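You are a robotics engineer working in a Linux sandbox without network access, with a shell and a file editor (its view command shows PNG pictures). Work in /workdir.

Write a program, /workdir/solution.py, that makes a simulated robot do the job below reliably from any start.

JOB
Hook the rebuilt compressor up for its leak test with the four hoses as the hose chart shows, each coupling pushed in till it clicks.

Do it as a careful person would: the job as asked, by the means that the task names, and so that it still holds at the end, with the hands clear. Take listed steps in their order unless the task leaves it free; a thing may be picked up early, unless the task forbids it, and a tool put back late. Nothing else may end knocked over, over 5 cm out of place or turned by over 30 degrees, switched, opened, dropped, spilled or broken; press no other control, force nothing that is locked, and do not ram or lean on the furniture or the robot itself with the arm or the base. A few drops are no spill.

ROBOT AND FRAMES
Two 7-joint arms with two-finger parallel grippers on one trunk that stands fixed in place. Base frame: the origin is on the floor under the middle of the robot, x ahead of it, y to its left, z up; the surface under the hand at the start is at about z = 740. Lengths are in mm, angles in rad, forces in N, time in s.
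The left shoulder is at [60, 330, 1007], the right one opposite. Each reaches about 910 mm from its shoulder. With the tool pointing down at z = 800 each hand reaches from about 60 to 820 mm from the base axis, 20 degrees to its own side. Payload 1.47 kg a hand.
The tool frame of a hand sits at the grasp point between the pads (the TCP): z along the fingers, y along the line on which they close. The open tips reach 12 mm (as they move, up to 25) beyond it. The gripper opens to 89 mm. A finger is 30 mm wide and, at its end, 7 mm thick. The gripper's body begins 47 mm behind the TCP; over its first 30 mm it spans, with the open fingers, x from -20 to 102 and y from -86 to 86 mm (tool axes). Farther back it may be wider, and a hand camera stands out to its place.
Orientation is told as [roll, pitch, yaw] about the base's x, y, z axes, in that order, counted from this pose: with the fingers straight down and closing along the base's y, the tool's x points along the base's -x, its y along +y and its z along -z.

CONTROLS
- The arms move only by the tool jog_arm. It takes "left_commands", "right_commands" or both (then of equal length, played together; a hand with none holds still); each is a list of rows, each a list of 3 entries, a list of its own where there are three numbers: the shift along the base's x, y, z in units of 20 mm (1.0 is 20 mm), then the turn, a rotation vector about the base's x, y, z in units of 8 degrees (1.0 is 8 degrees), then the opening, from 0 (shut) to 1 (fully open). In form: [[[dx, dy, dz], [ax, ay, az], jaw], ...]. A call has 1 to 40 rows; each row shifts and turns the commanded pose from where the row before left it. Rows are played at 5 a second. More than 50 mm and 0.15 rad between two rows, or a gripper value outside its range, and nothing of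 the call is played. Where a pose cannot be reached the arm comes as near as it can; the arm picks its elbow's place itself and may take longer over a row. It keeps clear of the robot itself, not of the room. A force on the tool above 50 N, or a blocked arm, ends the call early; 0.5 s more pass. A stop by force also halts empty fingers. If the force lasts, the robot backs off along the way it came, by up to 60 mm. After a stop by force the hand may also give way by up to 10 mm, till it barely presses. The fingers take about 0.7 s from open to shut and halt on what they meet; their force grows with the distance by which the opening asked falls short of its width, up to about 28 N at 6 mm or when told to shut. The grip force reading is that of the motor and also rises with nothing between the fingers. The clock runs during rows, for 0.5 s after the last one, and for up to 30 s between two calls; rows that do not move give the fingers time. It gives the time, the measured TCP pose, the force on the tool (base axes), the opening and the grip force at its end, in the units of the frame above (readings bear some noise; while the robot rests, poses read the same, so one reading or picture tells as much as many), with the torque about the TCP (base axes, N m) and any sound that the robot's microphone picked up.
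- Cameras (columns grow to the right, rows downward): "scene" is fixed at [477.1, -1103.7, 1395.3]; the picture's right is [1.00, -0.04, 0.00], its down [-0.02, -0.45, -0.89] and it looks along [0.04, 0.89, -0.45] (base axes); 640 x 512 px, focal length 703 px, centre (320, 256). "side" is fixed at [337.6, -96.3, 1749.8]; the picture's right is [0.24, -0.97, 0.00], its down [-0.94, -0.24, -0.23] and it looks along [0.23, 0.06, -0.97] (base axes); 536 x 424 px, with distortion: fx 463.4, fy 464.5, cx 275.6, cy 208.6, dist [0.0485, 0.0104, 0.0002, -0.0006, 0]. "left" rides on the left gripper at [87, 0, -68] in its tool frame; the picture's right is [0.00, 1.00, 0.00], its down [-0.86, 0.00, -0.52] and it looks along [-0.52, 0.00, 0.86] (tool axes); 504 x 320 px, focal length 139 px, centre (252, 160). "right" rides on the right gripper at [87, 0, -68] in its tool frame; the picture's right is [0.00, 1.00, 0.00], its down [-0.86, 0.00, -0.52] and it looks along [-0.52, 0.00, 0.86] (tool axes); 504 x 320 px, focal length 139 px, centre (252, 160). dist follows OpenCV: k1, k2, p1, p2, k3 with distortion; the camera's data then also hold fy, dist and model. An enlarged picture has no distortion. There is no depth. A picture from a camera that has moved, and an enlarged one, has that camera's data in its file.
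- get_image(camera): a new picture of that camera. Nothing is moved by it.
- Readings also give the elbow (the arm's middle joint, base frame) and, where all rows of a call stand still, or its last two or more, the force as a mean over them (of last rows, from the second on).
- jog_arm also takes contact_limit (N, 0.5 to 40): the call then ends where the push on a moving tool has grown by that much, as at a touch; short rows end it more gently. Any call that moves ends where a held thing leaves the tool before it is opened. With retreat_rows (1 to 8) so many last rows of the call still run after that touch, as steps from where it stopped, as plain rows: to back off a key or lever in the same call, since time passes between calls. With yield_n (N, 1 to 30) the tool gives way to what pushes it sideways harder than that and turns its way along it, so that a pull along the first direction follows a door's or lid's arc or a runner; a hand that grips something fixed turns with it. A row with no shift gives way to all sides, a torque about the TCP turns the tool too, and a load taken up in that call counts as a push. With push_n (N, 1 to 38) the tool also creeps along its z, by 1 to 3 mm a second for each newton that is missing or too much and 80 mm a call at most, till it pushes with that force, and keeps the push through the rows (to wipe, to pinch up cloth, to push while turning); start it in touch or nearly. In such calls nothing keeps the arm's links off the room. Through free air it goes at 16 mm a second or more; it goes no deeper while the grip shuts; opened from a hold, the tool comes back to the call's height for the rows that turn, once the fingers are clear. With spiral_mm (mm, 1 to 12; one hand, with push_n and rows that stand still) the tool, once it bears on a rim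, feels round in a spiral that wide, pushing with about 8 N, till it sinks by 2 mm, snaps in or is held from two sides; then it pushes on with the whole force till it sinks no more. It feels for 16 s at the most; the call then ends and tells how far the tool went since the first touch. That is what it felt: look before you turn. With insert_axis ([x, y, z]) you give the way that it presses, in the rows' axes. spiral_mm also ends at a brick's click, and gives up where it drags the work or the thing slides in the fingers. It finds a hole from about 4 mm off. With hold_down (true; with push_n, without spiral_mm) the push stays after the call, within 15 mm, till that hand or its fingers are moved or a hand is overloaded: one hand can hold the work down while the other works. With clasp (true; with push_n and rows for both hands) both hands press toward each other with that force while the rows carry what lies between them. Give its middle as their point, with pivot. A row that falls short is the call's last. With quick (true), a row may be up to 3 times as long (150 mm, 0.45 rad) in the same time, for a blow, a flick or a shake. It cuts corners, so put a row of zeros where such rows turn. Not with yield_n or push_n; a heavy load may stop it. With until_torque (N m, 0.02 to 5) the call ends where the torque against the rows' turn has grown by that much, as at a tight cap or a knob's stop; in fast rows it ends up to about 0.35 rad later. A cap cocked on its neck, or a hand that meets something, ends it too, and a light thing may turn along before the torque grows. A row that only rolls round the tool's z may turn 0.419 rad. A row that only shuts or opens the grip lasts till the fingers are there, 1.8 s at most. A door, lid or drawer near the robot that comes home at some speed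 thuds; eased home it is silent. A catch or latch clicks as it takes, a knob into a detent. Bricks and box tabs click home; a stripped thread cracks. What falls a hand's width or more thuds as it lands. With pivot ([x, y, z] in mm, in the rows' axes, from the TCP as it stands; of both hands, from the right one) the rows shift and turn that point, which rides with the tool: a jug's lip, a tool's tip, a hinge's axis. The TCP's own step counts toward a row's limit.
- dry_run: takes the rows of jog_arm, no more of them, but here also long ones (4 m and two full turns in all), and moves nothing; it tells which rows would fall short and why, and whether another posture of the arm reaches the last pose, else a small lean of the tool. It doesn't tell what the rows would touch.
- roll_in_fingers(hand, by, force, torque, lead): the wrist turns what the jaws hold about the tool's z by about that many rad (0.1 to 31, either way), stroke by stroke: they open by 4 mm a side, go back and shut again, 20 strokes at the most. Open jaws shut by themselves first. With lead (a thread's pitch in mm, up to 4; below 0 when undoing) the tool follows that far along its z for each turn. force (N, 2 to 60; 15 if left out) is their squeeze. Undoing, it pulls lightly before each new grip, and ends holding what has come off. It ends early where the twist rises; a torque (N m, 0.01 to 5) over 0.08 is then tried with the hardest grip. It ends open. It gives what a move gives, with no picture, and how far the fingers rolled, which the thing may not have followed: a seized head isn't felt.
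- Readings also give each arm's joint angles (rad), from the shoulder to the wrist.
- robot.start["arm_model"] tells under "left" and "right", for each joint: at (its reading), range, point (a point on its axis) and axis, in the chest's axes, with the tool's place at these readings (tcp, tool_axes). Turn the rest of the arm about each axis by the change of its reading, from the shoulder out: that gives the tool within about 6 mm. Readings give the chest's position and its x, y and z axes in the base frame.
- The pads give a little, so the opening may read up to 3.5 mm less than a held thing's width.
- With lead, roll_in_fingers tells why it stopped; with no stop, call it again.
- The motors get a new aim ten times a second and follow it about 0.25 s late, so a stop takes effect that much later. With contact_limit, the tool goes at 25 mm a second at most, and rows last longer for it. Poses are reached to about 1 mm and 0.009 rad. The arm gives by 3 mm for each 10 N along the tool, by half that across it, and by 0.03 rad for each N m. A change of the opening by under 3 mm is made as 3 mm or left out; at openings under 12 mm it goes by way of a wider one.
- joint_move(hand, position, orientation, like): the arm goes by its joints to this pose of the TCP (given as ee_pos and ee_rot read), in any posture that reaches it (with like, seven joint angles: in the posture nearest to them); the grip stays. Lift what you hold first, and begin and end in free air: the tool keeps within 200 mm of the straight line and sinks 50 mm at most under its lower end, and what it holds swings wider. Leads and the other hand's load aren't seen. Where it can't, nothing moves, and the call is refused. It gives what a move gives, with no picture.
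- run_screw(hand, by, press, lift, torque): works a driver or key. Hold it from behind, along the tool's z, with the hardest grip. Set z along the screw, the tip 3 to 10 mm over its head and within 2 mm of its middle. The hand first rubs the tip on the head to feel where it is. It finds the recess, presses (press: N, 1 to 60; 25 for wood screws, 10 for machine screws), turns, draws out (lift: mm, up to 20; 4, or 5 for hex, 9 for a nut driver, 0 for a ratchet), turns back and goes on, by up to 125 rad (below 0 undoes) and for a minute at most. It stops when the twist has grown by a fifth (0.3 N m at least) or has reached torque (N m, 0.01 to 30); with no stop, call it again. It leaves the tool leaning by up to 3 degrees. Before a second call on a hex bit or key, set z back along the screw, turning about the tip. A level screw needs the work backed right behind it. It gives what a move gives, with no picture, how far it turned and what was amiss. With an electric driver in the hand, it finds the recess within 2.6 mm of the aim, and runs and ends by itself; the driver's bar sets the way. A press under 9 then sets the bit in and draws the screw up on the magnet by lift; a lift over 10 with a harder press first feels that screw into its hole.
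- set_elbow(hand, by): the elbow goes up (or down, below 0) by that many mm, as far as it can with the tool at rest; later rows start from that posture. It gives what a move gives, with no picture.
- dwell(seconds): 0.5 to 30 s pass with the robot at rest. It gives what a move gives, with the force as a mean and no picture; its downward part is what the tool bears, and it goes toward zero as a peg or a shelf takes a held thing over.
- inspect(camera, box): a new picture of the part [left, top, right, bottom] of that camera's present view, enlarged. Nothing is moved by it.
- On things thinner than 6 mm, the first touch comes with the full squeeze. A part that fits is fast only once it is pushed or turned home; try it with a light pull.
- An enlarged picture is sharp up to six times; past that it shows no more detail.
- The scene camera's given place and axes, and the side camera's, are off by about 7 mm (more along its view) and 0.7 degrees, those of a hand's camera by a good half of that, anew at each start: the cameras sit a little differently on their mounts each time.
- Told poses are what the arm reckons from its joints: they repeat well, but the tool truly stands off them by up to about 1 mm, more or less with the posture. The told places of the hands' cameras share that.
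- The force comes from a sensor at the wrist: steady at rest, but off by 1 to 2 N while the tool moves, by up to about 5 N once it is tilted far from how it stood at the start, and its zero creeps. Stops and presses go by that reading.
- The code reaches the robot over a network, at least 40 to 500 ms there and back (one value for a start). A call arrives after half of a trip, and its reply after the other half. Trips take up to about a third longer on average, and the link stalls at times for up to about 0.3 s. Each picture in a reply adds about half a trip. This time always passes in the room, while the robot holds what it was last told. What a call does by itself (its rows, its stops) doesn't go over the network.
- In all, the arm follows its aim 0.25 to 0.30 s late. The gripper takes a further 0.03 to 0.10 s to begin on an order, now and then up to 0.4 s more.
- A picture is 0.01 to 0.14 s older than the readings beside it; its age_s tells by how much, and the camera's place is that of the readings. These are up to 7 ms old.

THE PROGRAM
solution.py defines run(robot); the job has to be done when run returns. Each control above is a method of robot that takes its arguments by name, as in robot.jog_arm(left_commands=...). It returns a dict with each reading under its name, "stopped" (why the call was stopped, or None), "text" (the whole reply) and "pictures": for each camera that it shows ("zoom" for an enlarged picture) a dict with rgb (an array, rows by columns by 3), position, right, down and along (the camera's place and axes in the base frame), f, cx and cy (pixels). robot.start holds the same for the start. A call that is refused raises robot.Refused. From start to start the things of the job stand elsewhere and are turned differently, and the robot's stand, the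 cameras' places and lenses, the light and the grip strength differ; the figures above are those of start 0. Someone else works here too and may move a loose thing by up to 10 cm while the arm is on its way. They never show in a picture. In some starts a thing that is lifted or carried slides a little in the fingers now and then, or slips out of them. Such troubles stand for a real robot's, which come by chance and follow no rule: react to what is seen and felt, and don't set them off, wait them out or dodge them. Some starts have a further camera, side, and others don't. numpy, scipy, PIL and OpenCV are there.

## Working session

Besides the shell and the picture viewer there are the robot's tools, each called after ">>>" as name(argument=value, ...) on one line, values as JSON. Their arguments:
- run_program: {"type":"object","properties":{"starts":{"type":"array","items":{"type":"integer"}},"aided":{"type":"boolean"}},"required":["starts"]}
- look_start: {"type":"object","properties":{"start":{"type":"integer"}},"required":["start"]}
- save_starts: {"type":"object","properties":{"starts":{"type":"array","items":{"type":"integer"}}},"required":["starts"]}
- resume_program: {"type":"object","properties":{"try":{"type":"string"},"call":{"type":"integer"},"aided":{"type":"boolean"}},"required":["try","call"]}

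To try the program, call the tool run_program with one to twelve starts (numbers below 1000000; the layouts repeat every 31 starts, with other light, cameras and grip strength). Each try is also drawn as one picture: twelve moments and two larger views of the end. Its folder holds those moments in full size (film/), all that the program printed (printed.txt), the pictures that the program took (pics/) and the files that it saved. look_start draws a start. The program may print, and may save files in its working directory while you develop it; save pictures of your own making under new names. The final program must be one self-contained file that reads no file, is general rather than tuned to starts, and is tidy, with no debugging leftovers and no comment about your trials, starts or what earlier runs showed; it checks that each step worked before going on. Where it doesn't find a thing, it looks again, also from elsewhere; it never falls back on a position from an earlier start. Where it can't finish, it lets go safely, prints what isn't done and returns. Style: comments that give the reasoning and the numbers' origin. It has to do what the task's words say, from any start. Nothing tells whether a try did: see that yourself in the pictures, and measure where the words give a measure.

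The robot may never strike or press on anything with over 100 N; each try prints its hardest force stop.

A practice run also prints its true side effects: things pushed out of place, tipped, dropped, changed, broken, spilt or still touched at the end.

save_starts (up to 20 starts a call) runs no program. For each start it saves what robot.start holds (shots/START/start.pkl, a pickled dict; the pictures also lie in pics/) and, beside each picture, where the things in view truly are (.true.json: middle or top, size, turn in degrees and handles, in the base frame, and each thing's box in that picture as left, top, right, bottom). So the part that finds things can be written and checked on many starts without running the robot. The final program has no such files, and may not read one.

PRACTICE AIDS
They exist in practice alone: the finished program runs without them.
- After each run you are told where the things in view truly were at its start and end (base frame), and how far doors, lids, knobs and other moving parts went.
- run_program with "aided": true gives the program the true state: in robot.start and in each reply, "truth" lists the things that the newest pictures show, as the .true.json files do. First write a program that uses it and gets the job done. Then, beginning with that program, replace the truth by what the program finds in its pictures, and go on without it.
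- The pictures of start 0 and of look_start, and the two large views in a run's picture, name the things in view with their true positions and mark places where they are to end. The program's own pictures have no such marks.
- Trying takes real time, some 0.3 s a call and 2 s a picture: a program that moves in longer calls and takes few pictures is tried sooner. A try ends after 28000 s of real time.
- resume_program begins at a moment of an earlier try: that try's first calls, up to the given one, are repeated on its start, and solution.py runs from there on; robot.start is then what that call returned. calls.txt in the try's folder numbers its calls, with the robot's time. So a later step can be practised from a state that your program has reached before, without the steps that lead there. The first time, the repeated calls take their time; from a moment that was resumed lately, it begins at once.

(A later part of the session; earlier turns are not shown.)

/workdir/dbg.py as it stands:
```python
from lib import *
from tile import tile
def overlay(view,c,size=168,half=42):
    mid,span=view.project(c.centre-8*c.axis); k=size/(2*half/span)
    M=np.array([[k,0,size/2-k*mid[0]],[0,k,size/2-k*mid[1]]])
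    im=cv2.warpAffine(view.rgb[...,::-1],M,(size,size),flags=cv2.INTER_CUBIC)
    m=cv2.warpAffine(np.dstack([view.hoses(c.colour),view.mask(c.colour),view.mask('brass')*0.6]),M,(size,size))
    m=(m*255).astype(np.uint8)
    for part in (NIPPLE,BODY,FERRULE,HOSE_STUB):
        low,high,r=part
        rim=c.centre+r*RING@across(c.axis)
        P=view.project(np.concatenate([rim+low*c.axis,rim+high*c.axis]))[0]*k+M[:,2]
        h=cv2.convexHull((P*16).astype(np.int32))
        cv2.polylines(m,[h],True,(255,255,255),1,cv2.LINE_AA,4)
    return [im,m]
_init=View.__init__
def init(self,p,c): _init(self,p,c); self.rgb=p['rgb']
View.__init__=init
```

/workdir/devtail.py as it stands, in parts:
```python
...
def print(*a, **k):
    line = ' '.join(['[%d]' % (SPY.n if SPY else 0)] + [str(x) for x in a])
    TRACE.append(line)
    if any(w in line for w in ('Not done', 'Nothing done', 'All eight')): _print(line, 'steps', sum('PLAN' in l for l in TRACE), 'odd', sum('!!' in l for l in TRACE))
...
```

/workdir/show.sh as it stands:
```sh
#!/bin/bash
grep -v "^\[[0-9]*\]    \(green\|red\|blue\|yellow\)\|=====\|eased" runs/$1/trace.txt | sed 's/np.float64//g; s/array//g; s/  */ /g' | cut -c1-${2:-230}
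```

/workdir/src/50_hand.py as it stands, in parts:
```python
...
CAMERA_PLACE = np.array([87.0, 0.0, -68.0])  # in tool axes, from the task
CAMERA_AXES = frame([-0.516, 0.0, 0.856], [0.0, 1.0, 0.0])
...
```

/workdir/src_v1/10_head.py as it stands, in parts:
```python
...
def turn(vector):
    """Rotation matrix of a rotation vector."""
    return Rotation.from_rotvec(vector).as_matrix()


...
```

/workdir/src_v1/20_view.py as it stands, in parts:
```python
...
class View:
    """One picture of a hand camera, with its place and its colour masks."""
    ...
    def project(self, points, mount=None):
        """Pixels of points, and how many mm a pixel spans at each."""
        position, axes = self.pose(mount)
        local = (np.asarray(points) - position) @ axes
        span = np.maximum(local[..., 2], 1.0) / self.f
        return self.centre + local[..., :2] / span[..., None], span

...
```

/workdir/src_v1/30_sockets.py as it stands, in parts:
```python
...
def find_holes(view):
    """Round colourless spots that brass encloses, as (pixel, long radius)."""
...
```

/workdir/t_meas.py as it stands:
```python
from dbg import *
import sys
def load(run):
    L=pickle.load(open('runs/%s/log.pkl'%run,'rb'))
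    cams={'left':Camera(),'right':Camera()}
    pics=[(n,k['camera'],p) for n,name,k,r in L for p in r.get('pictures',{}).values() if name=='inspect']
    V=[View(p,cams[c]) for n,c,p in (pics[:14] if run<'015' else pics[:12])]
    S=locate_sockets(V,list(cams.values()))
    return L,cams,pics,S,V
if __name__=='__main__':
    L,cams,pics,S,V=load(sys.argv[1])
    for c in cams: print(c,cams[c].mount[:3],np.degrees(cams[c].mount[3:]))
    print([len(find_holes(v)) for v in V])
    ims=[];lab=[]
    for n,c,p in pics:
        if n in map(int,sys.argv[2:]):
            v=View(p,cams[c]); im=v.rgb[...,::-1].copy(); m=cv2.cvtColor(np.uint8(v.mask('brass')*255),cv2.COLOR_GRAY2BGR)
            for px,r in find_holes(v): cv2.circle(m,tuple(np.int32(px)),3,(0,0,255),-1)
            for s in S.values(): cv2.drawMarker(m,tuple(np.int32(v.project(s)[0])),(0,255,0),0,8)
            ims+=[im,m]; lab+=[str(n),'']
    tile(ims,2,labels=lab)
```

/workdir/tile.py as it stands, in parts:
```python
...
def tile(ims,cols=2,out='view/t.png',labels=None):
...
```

View /workdir/view/t.png

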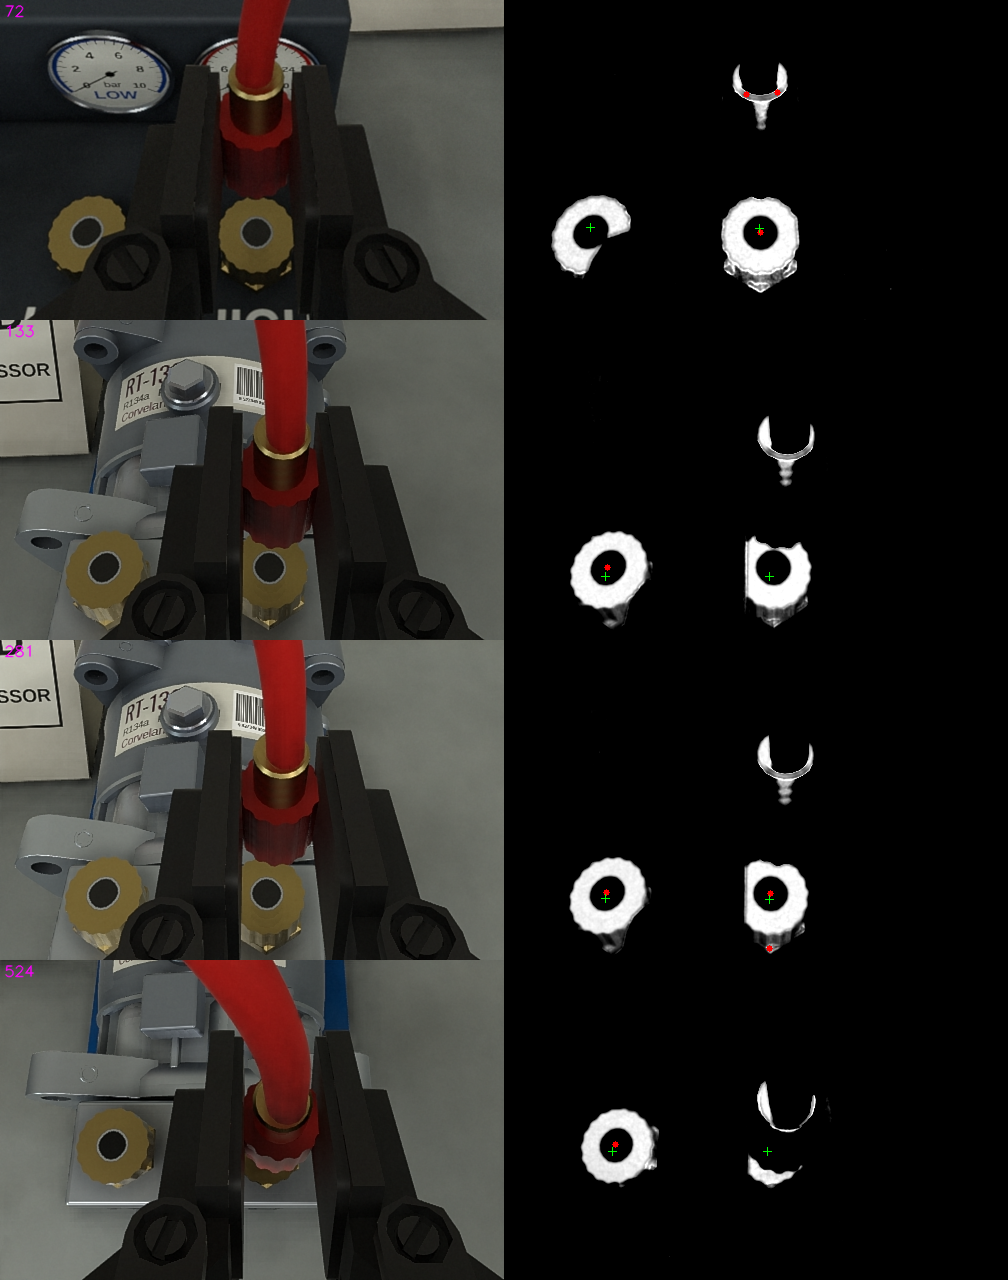

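```bash
cd /workdir
cat > t_tip.py <<'E'
from t_meas import *
import json
S0={'INLET':(675,285,844),'N2':(675,170,811),'GAS':(675,75,792),'VAC':(675,25,792),'LOW':(675,-25,792),'HIGH':(675,-75,792),'S':(675,-276,890),'D':(675,-324,890)}
def find_tip(view,gap):
    guess,span=view.project(view.told_position+view.told_axes@((np.array([15,0,24.])-CAMERA_PLACE)@CAMERA_AXES),np.zeros(6))
    g=cv2.GaussianBlur(view.rgb.max(-1).astype(np.float32),(0,0),0.7)
    dark=g<0.45*np.median(g)
    lab,n=ndimage.label(ndimage.binary_opening(dark,iterations=3))
    out=[]
    for s in (-1,1):
        r,c=np.int32(guess+[s*(gap/2+4)/span,12/span])[::-1]
        if not(0<=r<320): return None
        win=lab[r:r+10,max(c-45,0):c+45]; 
        if not win.any(): return None
        l=np.bincount(win[win>0]).argmax()
        m=(lab==l); half=np.arange(504)*s>guess[0]*s
        rows,cols=np.nonzero(m&half); top=rows.min()
        band=(rows>=top+4)&(rows<top+12)
        out.append((cols[band].mean(),top,cols[band].max()-cols[band].min()))
    return np.array(out),guess
if __name__=='__main__':
  ims=[]
  for run in ('014_start0','014_start1','015_start7','015_start29','015_start6'):
    L,cams,pics,S,V=load(run)
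    off=np.round((S['VAC']-S0['VAC'])/50)*50; off[2]=0
    T=[np.array(v)+off for v in S0.values()]
    for h in cams:
        obs=[]
        for n,c,p in pics[:200]:
            if c!=h: continue
            v=View(p,cams[c])
            for px,r in find_holes(v):
                for t in T:
                    q,span=v.project(t)
                    if np.linalg.norm(q-px)*span<4 and 0.8<r*span/5.8<1.25: obs.append((v,px,t,span*v.f))
        sp=np.array([4.]*3+[.007]*3)
        f=lambda x:np.concatenate([(v.project(t,x*sp)[0]-px)*d/v.f/0.5 for v,px,t,d in obs]+[x*0.5])
        res=least_squares(f,np.zeros(6),loss='soft_l1'); m=res.x*sp
        tips=[]
        for n,c,p in pics:
            r=L[n-1][3]
            prev=[x for x in L[:n] if h+'_grip_width' in x[3]][-1][3]
            if c==h and 27<prev[h+'_grip_width']<29 and p['f']>500 and n<700:
                v=View(p,cams[c]); o=find_tip(v,28)
                if o is not None and o[0][:,2].max()<45 and abs(o[0][0,1]-o[0][1,1])<4:
                    px=np.array([o[0][:,0].mean(),o[0][:,1].mean()])
                    def where(mount):
                        ray=turn(mount[3:])@np.append((px-v.centre)/v.f,1); o_=CAMERA_PLACE+CAMERA_AXES@mount[:3]; d=CAMERA_AXES@ray
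                        return (o_+d*(15-o_[0])/d[0])[1:]
                    tips.append(np.r_[where(np.zeros(6)),where(cams[h].mount),where(m),o[0][1,0]-o[0][0,0]])
                    if len(tips)==1:
                        im=v.rgb[...,::-1].copy(); [cv2.drawMarker(im,(int(a),int(b)),(0,0,255),0,8) for a,b,_ in o[0]]; ims.append(im)
        print(run,h,len(obs),'sock',cams[h].mount[:3],np.degrees(cams[h].mount[3:]),'truth',m[:3],np.degrees(m[3:]),'rms %.2f'%np.sqrt(np.mean(res.fun**2)/4))
        if tips: print('     tip(y,z) told/sock/truth',np.median(tips,0),'sd',np.std(tips,0)[:2],len(tips))
  tile(ims[:6],2)
E
python3 t_tip.py
```

```text
014_start0 left 50 sock [ 2.04 -1.95 -6.71] [-0.23  0.    0.05] truth [ 0.88 -2.24 -6.71] [-0.1   0.16  0.07] rms 0.21
     tip(y,z) told/sock/truth [ -1.38  22.62   0.56  23.55  -0.27  24.46 164.69] sd [0.02 0.08] 3
014_start0 right 36 sock [-4.23  4.3  -0.24] [-0.05 -0.02 -0.36] truth [-4.6   2.19 -0.57] [-0.33  0.03 -0.24] rms 0.54
     tip(y,z) told/sock/truth [  4.14  29.91  -0.27  22.51  -0.48  25.03 175.18] sd [0.03 0.08] 4
014_start1 left 50 sock [-0.83 -1.34 -2.23] [0.13 0.05 0.  ] truth [-0.47 -2.1  -1.2 ] [-0.03  0.08  0.04] rms 0.27
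     tip(y,z) told/sock/truth [  1.21  20.75   0.53  22.78   0.93  23.67 171.96] sd [0.01 0.08] 4
014_start1 right 35 sock [0.79 0.95 7.31] [0.07 0.48 0.14] truth [0.37 2.18 8.16] [0.24 0.64 0.2 ] rms 0.30
     tip(y,z) told/sock/truth [ -1.27  22.78   0.47  22.99   0.34  21.7  185.68] sd [0.01 0.  ] 3
015_start7 left 68 sock [ 0.12  3.97 -2.76] [ 0.32 -0.16  0.03] truth [ 0.3  2.1 -2.2] [ 0.05 -0.17  0.12] rms 0.22
015_start7 right 92 sock [-2.69 -4.9  -1.75] [-0.31 -0.47  0.08] truth [-3.55 -1.92 -3.38] [ 0.17 -0.12  0.23] rms 0.44
     tip(y,z) told/sock/truth [  5.5   19.09   2.17  25.28   1.91  21.81 169.03] sd [0.02 0.  ] 5
015_start29 left 60 sock [-1.74  1.19 -2.51] [ 0.13 -0.14  0.29] truth [-1.88  1.55 -2.2 ] [ 0.06 -0.16  0.22] rms 0.31
     tip(y,z) told/sock/truth [  2.85  24.96   0.77  22.98   0.59  22.21 170.98] sd [0. 0.] 1
015_start29 right 85 sock [4.42 0.9  1.51] [-0.41  0.37  0.09] truth [3.62 2.26 2.05] [-0.3   0.45  0.1 ] rms 0.21
     tip(y,z) told/sock/truth [ -4.72  27.39   0.58  24.8   -0.01  23.05 177.12] sd [0.03 0.  ] 4
015_start6 left 51 sock [-1.07  1.63 -0.94] [-0.06 -0.2  -0.02] truth [-1.19 -0.34 -1.71] [-0.41 -0.16  0.09] rms 0.26
     tip(y,z) told/sock/truth [  1.27  24.96  -0.22  21.95  -0.26  23.8  171.39] sd [0.05 0.08] 3
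015_start6 right 56 sock [ 3.88  0.15 -3.34] [-0.42 -0.41  0.06] truth [ 3.19  2.13 -4.98] [-0.13 -0.24  0.02] rms 0.61
     tip(y,z) told/sock/truth [ -0.88  28.64   2.11  26.35   1.79  23.84 164.27] sd [0.04 0.13] 6
```

View /workdir/view/t.png

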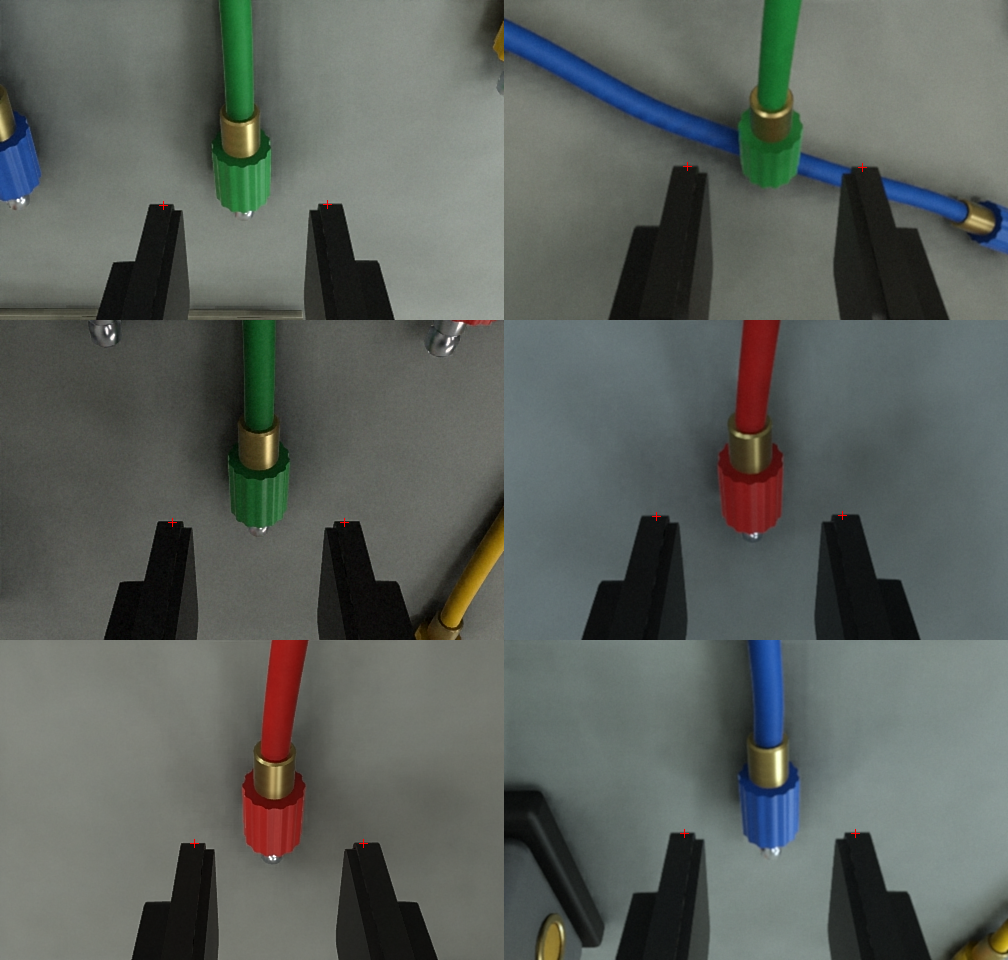

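```bash
cd /workdir && ./show.sh 015_start29 200 | grep -v "loose\|out of reach\|^\[4[04]\]" | sed 's/push .* \([^ ]* [^ ]* [^ ]*\) \[ *[-0-9. ]*\] \(True\|False\)/push ..\1 \2/' | cut -c1-190; ./show.sh 015_start6 200 | grep "PLAN\|seated\|width\|!!"
```

```text
[59] PLAN right green N2 Grip 66
[66] pick right (([-0.2 , -0.73, -0.65]), (0.4363323129985824), 28.0) [-0.62 -0.07 0.78] [-0.57 0.64 -0.52] [0.06 0.07]
[68] width 16.6 [-1.3 0.1 1.7] [0.19 0.15 0.1 ]
[71] held [-7.73 0. 19.08] [-0.91 0. 0.42] seen [-6.88 1.13 21.14] [-0.85 -0.02 0.53] [0.61] hole [0. 0. 0.]
[80] push ..22.2/14 21.9/15 21.9/20 False [ 0.95 0.83 -0.3 1.47 -1.43 0.47 2.06] [ 218.1 -134. 1165.8]
[85] held [-6.88 1.13 21.14] [-0.85 -0.02 0.53] seen [-7.35 1.19 21.19] [-0.82 -0.03 0.56] [0.41] hole [0. 0. 0.]
[95] push ..21.5/13 21.5/16 21.4/20 False [ 0.92 0.83 -0.27 1.46 -1.35 0.47 1.97] [ 222.1 -139.1 1166.9]
[100] held [-7.35 1.19 21.19] [-0.82 -0.03 0.56] seen [-8.17 1.08 20.95] [-0.81 -0.03 0.58] [0.3] hole [0. 0. 0.]
[109] push ..22.1/12 21.7/14 21.2/18 False [ 0.9 0.83 -0.24 1.44 -1.3 0.48 1.9 ] [ 225. -141. 1167.1]
[114] held [-8.17 1.08 20.95] [-0.81 -0.03 0.58] seen [-8.26 1.1 21.49] [-0.81 -0.03 0.59] [0.27] hole [0. 0. 0.]
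[123] push ..23.0/11 22.9/14 22.9/17 False [ 0.9 0.82 -0.24 1.45 -1.28 0.47 1.88] [ 225. -142.8 1170. ]
[128] held [-8.26 1.1 21.49] [-0.81 -0.03 0.59] seen [-8.7 0.88 21.54] [-0.81 -0.03 0.59] [0.27] hole [0. 0. 0.]
[137] push ..23.5/13 23.5/16 23.5/19 False [ 0.9 0.83 -0.25 1.44 -1.27 0.46 1.87] [ 226. -142. 1166.9]
[141] held [-8.7 0.88 21.54] [-0.81 -0.03 0.59] seen [-8.68 0.92 21.99] [-0.81 -0.03 0.58] [0.28] hole [0. 0. 0.]
[150] push ..23.4/13 23.3/16 23.4/19 False [ 0.95 0.81 -0.3 1.48 -1.28 0.45 1.92] [ 216.1 -137.1 1172. ]
[175] PLAN left blue LOW Grip 67
[182] pick left (([ 0. , 0.01, -1. ]), (0.2617993877991494), 28.0) [-1.01 0.3 1.71] [0. 1. 0.08] [0.07 0.09]
[184] width 16.3 [ 0.1 -0.2 0.2] [ 0.23 -0.22 0.07]
[185] !! jog_arm ['heard: thud']
[187] held [-6.46 0. 22.83] [-0.97 0. 0.25] seen [-6.63 0.81 23.07] [-0.97 0. 0.23] [0.42] hole [-0.66 -0.53 0. ]
[204] push ..16.1/33 16.0/35 8.1/29 True [ 1.72 1.85 -1.3 1.69 0.91 -0.06 0.97] [ 70.2 47.9 91
[226] PLAN right blue S Grip 4
[233] pick right (([ 0.55, 0.15, -0.82]), (0.2617993877991494), 28.0) [ 0.33 -0.34 0.67] [-0.55 -0.68 -0.48] [0.07 0.08]
[235] width 17.3 [0.4 0.3 0.6] [-0.15 -0.26 0.19]
[238] held [-6.68 -0. 20.43] [-0.97 -0. 0.26] seen [-5.96 0.67 21.65] [-0.97 -0.01 0.25] [0.37] hole [0. 0.12 0. ]
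[249] push ..16.0/19 15.2/22 10.7/18 True [ 1.85 -0.78 -1.85 2.33 -3.05 0.79 2.33] [ 167.9 -525.1 1204. ]
[269] PLAN right green GAS Grip 54
[276] pick right (([ 0.04, 0. , -1. ]), (0.2617993877991494), 28.0) [-0.82 -0.22 0.57] [-1. -0.01 0.01] [0.12 0.2 ]
[278] width 16.3 [-0.2 0.9 0.3] [-0.25 0.14 0.25]
[279] !! jog_arm ['heard: thud', 'stopped in row 7 (right hand): the held thing left the tool; the commanded pose is now the measured one']
[297] PLAN right green N2 Grip 58
[304] pick right (([ 0.01, -0. , -1. ]), (0.2617993877991494), 28.0) [-0.47 -0.05 0.9 ] [-0.99 0.16 0.04] [0.16 0.21]
[306] width 16.3 [0.2 0.5 0.7] [ 0.73 -0.74 -0.13]
[309] held [-7.19 -0. 22.27] [-0.97 0. 0.26] seen [-7.16 0.82 23.72] [-0.98 0. 0.2 ] [0.18] hole [-0.17 -0.41 0. ]
[325] push ..15.9/27 15.8/29 10.2/25 True [ 1.03 0.94 -0.25 1.51 -1.94 0.88 2.6 ] [ 208. -109. 1139.9
[347] PLAN right green GAS Grip 19
[354] pick right (([ 0.02, 0.73, -0.68]), (0.4363323129985824), 28.0) [0.52 0.33 0.05] [-0.01 -0.7 -0.72] [0.06 0.06]
[356] width 16.6 [-0.9 -2.5 1. ] [-1.03 -1.82 -0.97]
[359] held [-5.65 0. 18.63] [-0.91 0. 0.42] seen [-2.22 1.22 23.34] [-0.87 0.02 0.5 ] [0.47] hole [-0.12 -0.41 0. ]
[366] push ..33.4/11 33.3/15 33.2/18 False [ 1.4 1.25 -1.01 1.32 2.96 -0.26 -1.75] [ 152.2 -55. 1073. ]
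[371] held [-2.22 1.22 23.34] [-0.87 0.02 0.5 ] seen [-1.97 0.79 26.04] [-0.81 -0.03 0.59] [0.25] hole [-0.14 -0.48 0. ]
[380] push ..24.0/12 23.7/15 23.3/18 False [ 1.24 1.1 -0.73 1.29 2.66 -0.35 -1.68] [ 183.1 -77.9 1105.8]
[385] held [-1.97 0.79 26.04] [-0.81 -0.03 0.59] seen [-2.62 1.19 26.93] [-0.81 -0.06 0.59] [0.24] hole [-0.16 -0.47 0. ]
[394] push ..25.1/14 24.6/16 23.4/19 False [ 1.24 1.09 -0.71 1.29 2.57 -0.35 -1.59] [ 182. -77. 1105.9]
[399] held [-2.62 1.19 26.93] [-0.81 -0.06 0.59] seen [-3.56 0.99 27.38] [-0.8 -0.05 0.6 ] [0.26] hole [-0.06 -0.56 0. ]
[408] push ..24.1/13 24.1/17 23.9/19 False [ 1.21 1.06 -0.63 1.31 2.47 -0.38 -1.54] [ 187.1 -82.9 1114.1]
[414] held [-3.56 0.99 27.38] [-0.8 -0.05 0.6 ] seen [-4.14 0.73 27.96] [-0.8 -0.05 0.6 ] [0.24] hole [-0.15 -0.53 0. ]
[421] push ..30.7/11 30.6/14 30.2/18 False [ 1.17 1.04 -0.58 1.29 2.36 -0.4 -1.47] [ 194.1 -87.9 1116.9]
[426] held [-4.14 0.73 27.96] [-0.8 -0.05 0.6 ] seen [-4.76 0.69 28.48] [-0.79 -0.03 0.62] [0.48] hole [ 0. -0.29 0. ]
[433] push ..29.1/12 29.1/15 29.0/19 False [ 1.16 1.01 -0.53 1.31 2.37 -0.43 -1.51] [ 193.9 -92.1 1125. ]
[438] !! jog_arm ['stopped in row 17 (right hand): the force on the tool changed by as much as was asked; the commanded pose now ']
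[457] PLAN right green GAS Grip 39
[464] pick right (([ 0.37, 0.67, -0.64]), (0.2617993877991494), 22.0) [0.32 0.3 1.22] [-0.02 -0.69 -0.72] [0.05 0.06]
[466] width 16.6 [-0.9 -2.4 1.1] [ 0.67 -1.9 -0.29]
[469] !! jog_arm ['stopped in row 13 (right hand): the force on the tool changed by as much as was asked; the commanded pose now ']
[470] !! jog_arm ['stopped in row 2 (right hand): the force on the tool changed by as much as was asked; the commanded pose now l']
[471] !! jog_arm ['stopped in row 2 (right hand): the force on the tool changed by as much as was asked; the commanded pose now l']
[472] !! jog_arm ['stopped in row 3 (right hand): the force on the tool passed its limit at 71 N (the readings are from after the']
[481] !! jog_arm ['stopped in row 3 (right hand): the force on the tool passed its limit at 70 N (the readings are from after the']
[484] !! jog_arm ['stopped in row 3 (right hand): the force on the tool passed its limit at 66 N (the readings are from after the']
[487] !! jog_arm ['stopped in row 3 (right hand): the force on the tool passed its limit at 61 N (the readings are from after the']
[488] PLAN right red HIGH Grip 70
[489] !! jog_arm ['stopped in row 5 (right hand): the force on the tool passed its limit at 62 N (the readings are from after the']
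[490] !! jog_arm ['stopped in row 7 (right hand): the force on the tool changed by as much as was asked; the commanded pose now l']
[493] !! jog_arm ['stopped in row 2 (right hand): the held thing left the tool; the commanded pose is now the measured one']
[495] pick right (([ 0.01, -0.08, -1. ]), (0.2617993877991494), 22.0) [-1.26 0.52 1.74] [-0.18 0.98 0.02] [0.04 0.06]
[497] width 16.3 [0.4 0.2 0.2] [-0.17 -1.13 0.68]
[500] held [-7.04 -0. 23.44] [-0.97 -0. 0.26] seen [-6.65 0.79 24.43] [-0.97 -0.01 0.23] [0.39] hole [-0.07 -0.24 0. ]
[507] push ..24.6/9 24.6/13 24.7/18 False [ 0.78 0.58 -0.32 2.13 -2.54 0.89 3.04] [ 216.1 -198. 1224. ]
[512] held [-6.65 0.79 24.43] [-0.97 -0.01 0.23] seen [-6.91 0.77 24.64] [-0.97 -0.01 0.23] [0.4] hole [ 0.06 -0.31 0. ]
[524] push ..16.6/20 16.5/24 11.9/18 True [ 0.75 0.61 -0.28 2.13 -2.54 0.93 3.05] [ 222. -197.8 1219. ]
[527] !! jog_arm ['heard: thud']
[544] PLAN right red D Grip 4
[551] pick right (([ 0.44, 0.36, -0.82]), (0.2617993877991494), 28.0) [0.5 0.25 0.8 ] [-0.2 -0.86 -0.48] [0.05 0.05]
[553] width 16.6 [0.8 0.5 0.5] [-0.78 0.11 -0.82]
[556] held [-6.49 0. 19.76] [-0.97 0. 0.26] seen [-6.15 0.31 22.46] [-0.96 -0.06 0.29] [0.52] hole [-0.29 -0.12 0. ]
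[564] push ..22.5/11 22.5/15 22.6/19 False [ 1.95 -1.36 -1.72 2.39 0.22 -1.13 -1.41] [ 214. -579. 1061.9]
[569] held [-6.15 0.31 22.46] [-0.96 -0.06 0.29] seen [-6.51 0.23 24.02] [-0.95 -0.06 0.31] [0.51] hole [-0.08 -0.05 0. ]
[577] push ..21.5/11 21.6/15 21.6/19 False [ 1.95 -1.35 -1.71 2.39 0.25 -1.13 -1.42] [ 215. -576.9 1064. ]
[582] held [-6.51 0.23 24.02] [-0.95 -0.06 0.31] seen [-7.21 0.08 24.76] [-0.95 -0.06 0.31] [0.51] hole [-0.06 0. 0. ]
[591] push ..21.8/13 21.9/17 21.9/21 False [ 1.96 -1.34 -1.71 2.38 0.27 -1.12 -1.42] [ 216.1 -576. 1067.8]
[596] held [-7.21 0.08 24.76] [-0.95 -0.06 0.31] seen [-8.64 0.26 24.57] [-0.95 -0.05 0.29] [0.52] hole [-0.34 0.03 0. ]
[605] push ..20.7/12 20.7/15 20.8/20 False [ 1.95 -1.36 -1.71 2.4 0.22 -1.15 -1.41] [ 214. -578.7 1061.1]
[610] held [-8.64 0.26 24.57] [-0.95 -0.05 0.29] seen [-9.45 0.58 25.02] [-0.96 -0.04 0.28] [0.51] hole [-0.15 -0.16 0. ]
[630] push ..5.7/35 5.6/38 4.7/41 False [ 1.96 -1.44 -1.78 2.38 0.07 -1.1
[635] held [-9.45 0.58 25.02] [-0.96 -0.04 0.28] seen [-6.37 0.46 26.85] [-0.88 -0.08 0.46] [1.12] hole [-0.32 -0.07 0. ]
[655] push ..6.6/36 6.6/40 6.5/43 False [ 1.95 -1.26 -1.67 2.37 0.47 -1.07 -1.45
[679] PLAN right green GAS Grip 9
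[686] pick right (([ 1. , 0.02, -0.07]), (0.4363323129985824), 28.0) [-0.29 -0.19 0.44] [-0.06 0.09 -0.99] [0.08 0.07]
[688] width 17.3 [1. 0.4 1. ] [ 0.69 -0.57 0.46]
[691] held [-8.56 -0. 18.49] [-0.91 -0. 0.42] seen [-8.54 0.71 19.65] [-0.9 -0. 0.43] [0.37] hole [ 0.02 -50.54 0. ]
[705] push ..15.4/24 15.3/26 11.1/25 True [-1.6 -1.33 2.09 1.88 0.41 -0.27 0.95] [ 114.1 -41. 1050.9]
[727] PLAN right yellow VAC Grip 70
[734] pick right (([-0. , -0.01, -1. ]), (0.2617993877991494), 28.0) [-0.2 -0.78 0.46] [-0.41 -0.91 -0.01] [0.06 0.13]
[736] width 16.3 [-0.1 0.5 0.8] [ 0.05 -0.37 0.15]
[739] held [-5.92 -0. 22.39] [-0.97 0. 0.26] seen [-4.37 1.08 23.09] [-0.99 -0.01 0.16] [0.33] hole [-0.09 -0.51 0. ]
[753] push ..16.8/23 16.7/28 12.2/24 True [ 0.31 0.77 0.38 1.98 -2.49 1.21 2.68] [ 280.9 -238.9 1183.9]
[774] PLAN left yellow INLET Grip 5
[781] pick left (([ 0.17, -0.37, -0.91]), (0.2617993877991494), 28.0) [-1.17 0.52 1.41] [-0.39 0.83 -0.39] [0.06 0.06]
[783] width 17.3 [0.2 0.1 0.2] [-0.11 0.22 0.33]
[786] held [-6.56 -0. 20.62] [-0.97 -0. 0.26] seen [-6.13 0.68 20.48] [-0.97 -0.01 0.23] [0.36] hole [-0.82 0.24 0. ]
[798] push ..16.8/20 16.4/23 12.0/22 True [-0.37 1.01 0.76 2.23 0.2 -1.41 -0.62] [ 322.9 394. 1131. ]
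[834] PLAN right red D Grip 20
[841] pick right (([ 0.17, 0.43, -0.89]), (0.2617993877991494), 28.0) [ 0.19 -0. 0.69] [-0.32 -0.83 -0.45] [0.05 0.06]
[843] width 17.3 [0.4 0.3 0.8] [ 0.11 -0.04 0.82]
[844] !! jog_arm ['stopped in row 5 (right hand): the held thing left the tool; the commanded pose is now the measured one']
[878] PLAN right red D Grip 36
[885] pick right (([ 0.48, 0.34, -0.81]), (0.4363323129985824), 28.0) [ 0.55 -0.21 0.58] [-0.29 -0.82 -0.5 ] [0.06 0.06]
[887] width 17.3 [0.6 0.8 0.8] [-0.21 0.08 -0.19]
[890] held [-7.79 0. 18.71] [-0.91 -0. 0.42] seen [-5.07 0.89 22.84] [-0.86 -0.02 0.51] [0.45] hole [0. 0. 0.]
[898] push ..23.6/12 23.6/16 23.6/20 False [ 1.62 -1.29 -1.61 2.26 -2.41 0.74 1.29] [ 126.1 -609.9 1084.9]
[903] held [-5.07 0.89 22.84] [-0.86 -0.02 0.51] seen [-5.16 0.86 23.13] [-0.85 -0.04 0.52] [0.43] hole [0. 0. 0.]
[911] push ..23.4/12 23.5/16 23.4/20 False [ 1.62 -1.28 -1.61 2.25 -2.36 0.73 1.26] [ 127. -608. 1090.]
[916] held [-5.16 0.86 23.13] [-0.85 -0.04 0.52] seen [-5.55 0.43 23.3 ] [-0.85 -0.06 0.52] [0.43] hole [0. 0. 0.]
[924] push ..22.9/12 22.9/16 22.9/20 False [ 1.63 -1.25 -1.62 2.23 -2.35 0.71 1.27] [ 130.1 -604.9 1097. ]
[929] held [-5.55 0.43 23.3 ] [-0.85 -0.06 0.52] seen [-5.57 0.6 23.65] [-0.85 -0.07 0.53] [0.47] hole [0. 0. 0.]
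[937] push ..22.8/12 22.8/16 22.8/20 False [ 1.61 -1.25 -1.61 2.25 -2.37 0.71 1.29] [ 124.9 -606.1 1096.9]
[942] held [-5.57 0.6 23.65] [-0.85 -0.07 0.53] seen [-6.07 0.3 23.35] [-0.85 -0.07 0.52] [0.5] hole [0. 0. 0.]
[950] push ..22.3/12 22.2/16 22.4/20 False [ 1.64 -1.25 -1.62 2.22 -2.35 0.7 1.27] [ 131.2 -605. 1097.1]
[955] held [-6.07 0.3 23.35] [-0.85 -0.07 0.52] seen [-6.19 0.33 23.52] [-0.85 -0.07 0.52] [0.5] hole [0. 0. 0.]
[963] push ..22.1/11 22.0/15 22.1/19 False [ 1.61 -1.24 -1.61 2.26 -2.37 0.7 1.29] [ 121.9 -605.9 1100.1]
[1001] PLAN right red D Rake 40
[1004] rake right Rake(pose=Pose(position=([ 606.95, -516.75, 771.1 ]), axes=([[-0.35, -0.94, 0. ],
 [-0.94, 0.35, -0. ],
 [ 0. , -0. , -1. ]])), pull=([-103.12, 38.3 , -0. ])) [ 0.15 0.25 -0.1 ]
[1023] PLAN right red D Grip 4
[1030] pick right (([ 0.48, 0.16, -0.86]), (0.2617993877991494), 28.0) [ 0.35 -0.1 0.47] [-0.45 -0.81 -0.38] [0.06 0.06]
[1032] width 16.6 [0.6 0.5 1.3] [-0.19 1.19 0.03]
[1035] held [-7.75 0. 20.39] [-0.97 0. 0.26] seen [-7.11 0.49 22.33] [-0.97 -0.03 0.26] [0.53] hole [-0.11 -0.16 0. ]
[1048] push ..15.2/23 14.8/25 10.7/24 True [ 2.09 -1.07 -2.01 2.39 0.03 -1.14 -0.96] [ 234.1 -539.1 1127.9]
[1068] seated? INLET [-0.16 -0.23 -2.35] [0.21]
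[1068] seated? VAC [-0.36 0.02 -1.99] [0.41 0.37]
[1068] seated? N2 [-0.54 0.53 0.36] [0.11 0.12]
[1068] seated? GAS [-0.44 -0.74 -1.25] [0.22 0.21 0.12]
[1068] seated? LOW [-0.48 -0.07 -0.68] [0.31 0.26]
[1068] seated? S [-0.2 0.26 -1.61] [0.04]
[1068] seated? HIGH [ 0.09 -0.21 -0.96] [0.26 0.18 0.17]
[1068] seated? D [-0.37 0.25 -1.5 ] [0.04]
[1068] All eight couplings have clicked in.
[59] PLAN right green GAS Grip 65
[68] width 16.5 [-0.4 -0.1 3.1] [-1.01 1.56 0.78]
[111] PLAN left green N2 Grip 4
[120] width 17.2 [ 0.1 0.1 -0.1] [ 0.66 -0.23 0.13]
[158] PLAN right yellow VAC Grip 70
[167] width 16.5 [ 1.9 -0.3 1.8] [0.72 0.39 0.76]
[202] PLAN left yellow INLET Grip 4
[211] width 17.2 [0.2 0.2 0. ] [-0.33 0.26 0.22]
[245] PLAN left red HIGH Grip 70
[254] width 16.5 [0.5 0.3 0.7] [0.76 0.28 0.67]
[292] PLAN right red D Grip 4
[301] width 16.5 [-0.7 0.2 -0.3] [0.33 0.1 0.5 ]
[408] PLAN right red D Grip 19
[417] width 17.2 [-0.1 -0.1 -0.4] [-0.18 -0.26 -0.16]
[453] PLAN right blue S Grip 82
[462] width 16.5 [ 0.1 -0.2 1.5] [0.86 0.13 0.73]
[500] PLAN right blue LOW Grip 12
[509] width 17.5 [-1.1 0. -1.7] [ 0.04 -0.01 -0.18]
[548] seated? INLET [-0.21 0.41 -1.8 ] [0.17]
[548] seated? VAC [-0.23 0.62 -1.65] [0.34 0.4 ]
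[548] seated? N2 [-0.83 0.88 -0.92] [0.05 0.05]
[548] seated? GAS [-0.15 -0.18 -0.81] [0.17 0.17 0.16]
[548] seated? LOW [-0.54 0.3 -1.21] [0.23 0.29]
[548] seated? S [-0.24 0.07 -1.87] [0.03]
[548] seated? HIGH [ 0.24 -0.03 -1.78] [0.2 0.26 0.21]
[548] seated? D [-0.4 0.05 -2.27] [0.04]
```

View /workdir/runs/015_start29/film.png

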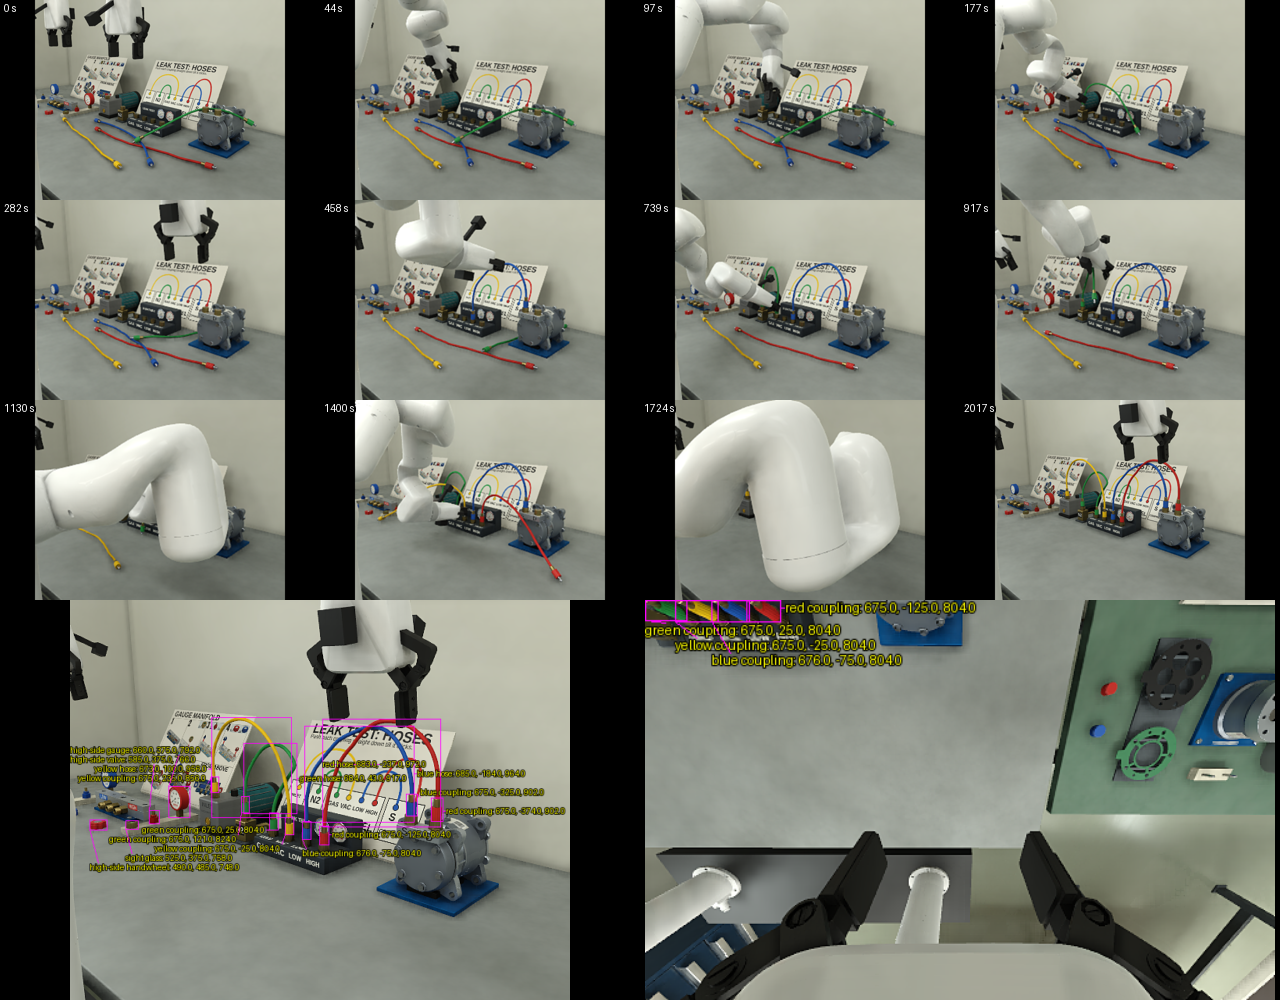

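```bash
cd /workdir && ls && wc -l src/*.py devtail.py && cat build.sh && cat devtail.py
```

```text
__pycache__
base.py
build.sh
cal011.pkl
col0.py
dbg.py
devtail.py
joints.py
kin.py
lib.py
mont.py
obs0.pkl
pics
pics.py
post.py
runs
shots
show.sh
sock0.py
sock1.py
solution.py
src
src_v1
start0
t_box.py
t_chart.py
t_chart2.py
t_col.py
t_coup.py
t_dbg.py
t_grip.py
t_home.py
t_home2.py
t_home3.py
t_home4.py
t_ik.py
t_meas.py
t_plan.py
t_show.py
t_sock.py
t_tip.py
t_zoom.py
tile.py
tr.py
view
   71 src/10_head.py
   90 src/20_view.py
   99 src/30_sockets.py
   22 src/35_chart.py
  153 src/40_couplings.py
  117 src/50_hand.py
  135 src/55_grasps.py
  394 src/60_job.py
   38 devtail.py
 1119 total
#!/bin/bash
# build.sh [dev [extra.py]]  -> solution.py
cd /workdir
if [ "$1" = dev ]; then cat src/[0-9]*.py devtail.py $2 > solution.py; else cat src/[0-9]*.py | grep -v '  # dev$' > solution.py; fi
python3 -m py_compile solution.py && wc -l solution.py


# ======== development only ========
import pickle, traceback, time
np.set_printoptions(suppress=True, precision=2, linewidth=200)
LOG = []
class Spy:
    def __init__(s, r): s._r = r; s.start = r.start; s.Refused = r.Refused; s.n = 0
    def __getattr__(s, name):
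        def call(**k):
            t0 = time.time()
            try: r = getattr(s._r, name)(**k)
            except s.Refused as e:
                print('   REFUSED', name, e); raise
            s.n += 1
            keep = {a: b for a, b in r.items() if a != 'truth'}
            keep['real'] = time.time() - t0
            LOG.append((s.n, name, k, keep))
            t = r.get('text', '')
            odd = [l[:110] for l in t.split('\n') if any(w in l for w in ('leant', 'heard', 'stopped in', 'fell short', 'falls short', 'left the', 'slid'))]
            if odd and name != 'dry_run' and odd != ['heard: snap']: print('   !!', name, odd)
            return r
        return call
_run = run
_print = print
SPY = None
TRACE = []
def print(*a, **k):
    line = ' '.join(['[%d]' % (SPY.n if SPY else 0)] + [str(x) for x in a])
    TRACE.append(line)
    if any(w in line for w in ('Not done', 'Nothing done', 'All eight')): _print(line, 'steps', sum('PLAN' in l for l in TRACE), 'odd', sum('!!' in l for l in TRACE))
def run(robot):
    global SPY
    SPY = Spy(robot)
    try: _run(SPY)
    except Exception: traceback.print_exc()
    finally:
        pickle.dump(LOG, open('log.pkl', 'wb')); open('trace.txt', 'w').write('\n'.join(TRACE) + '\n')
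```

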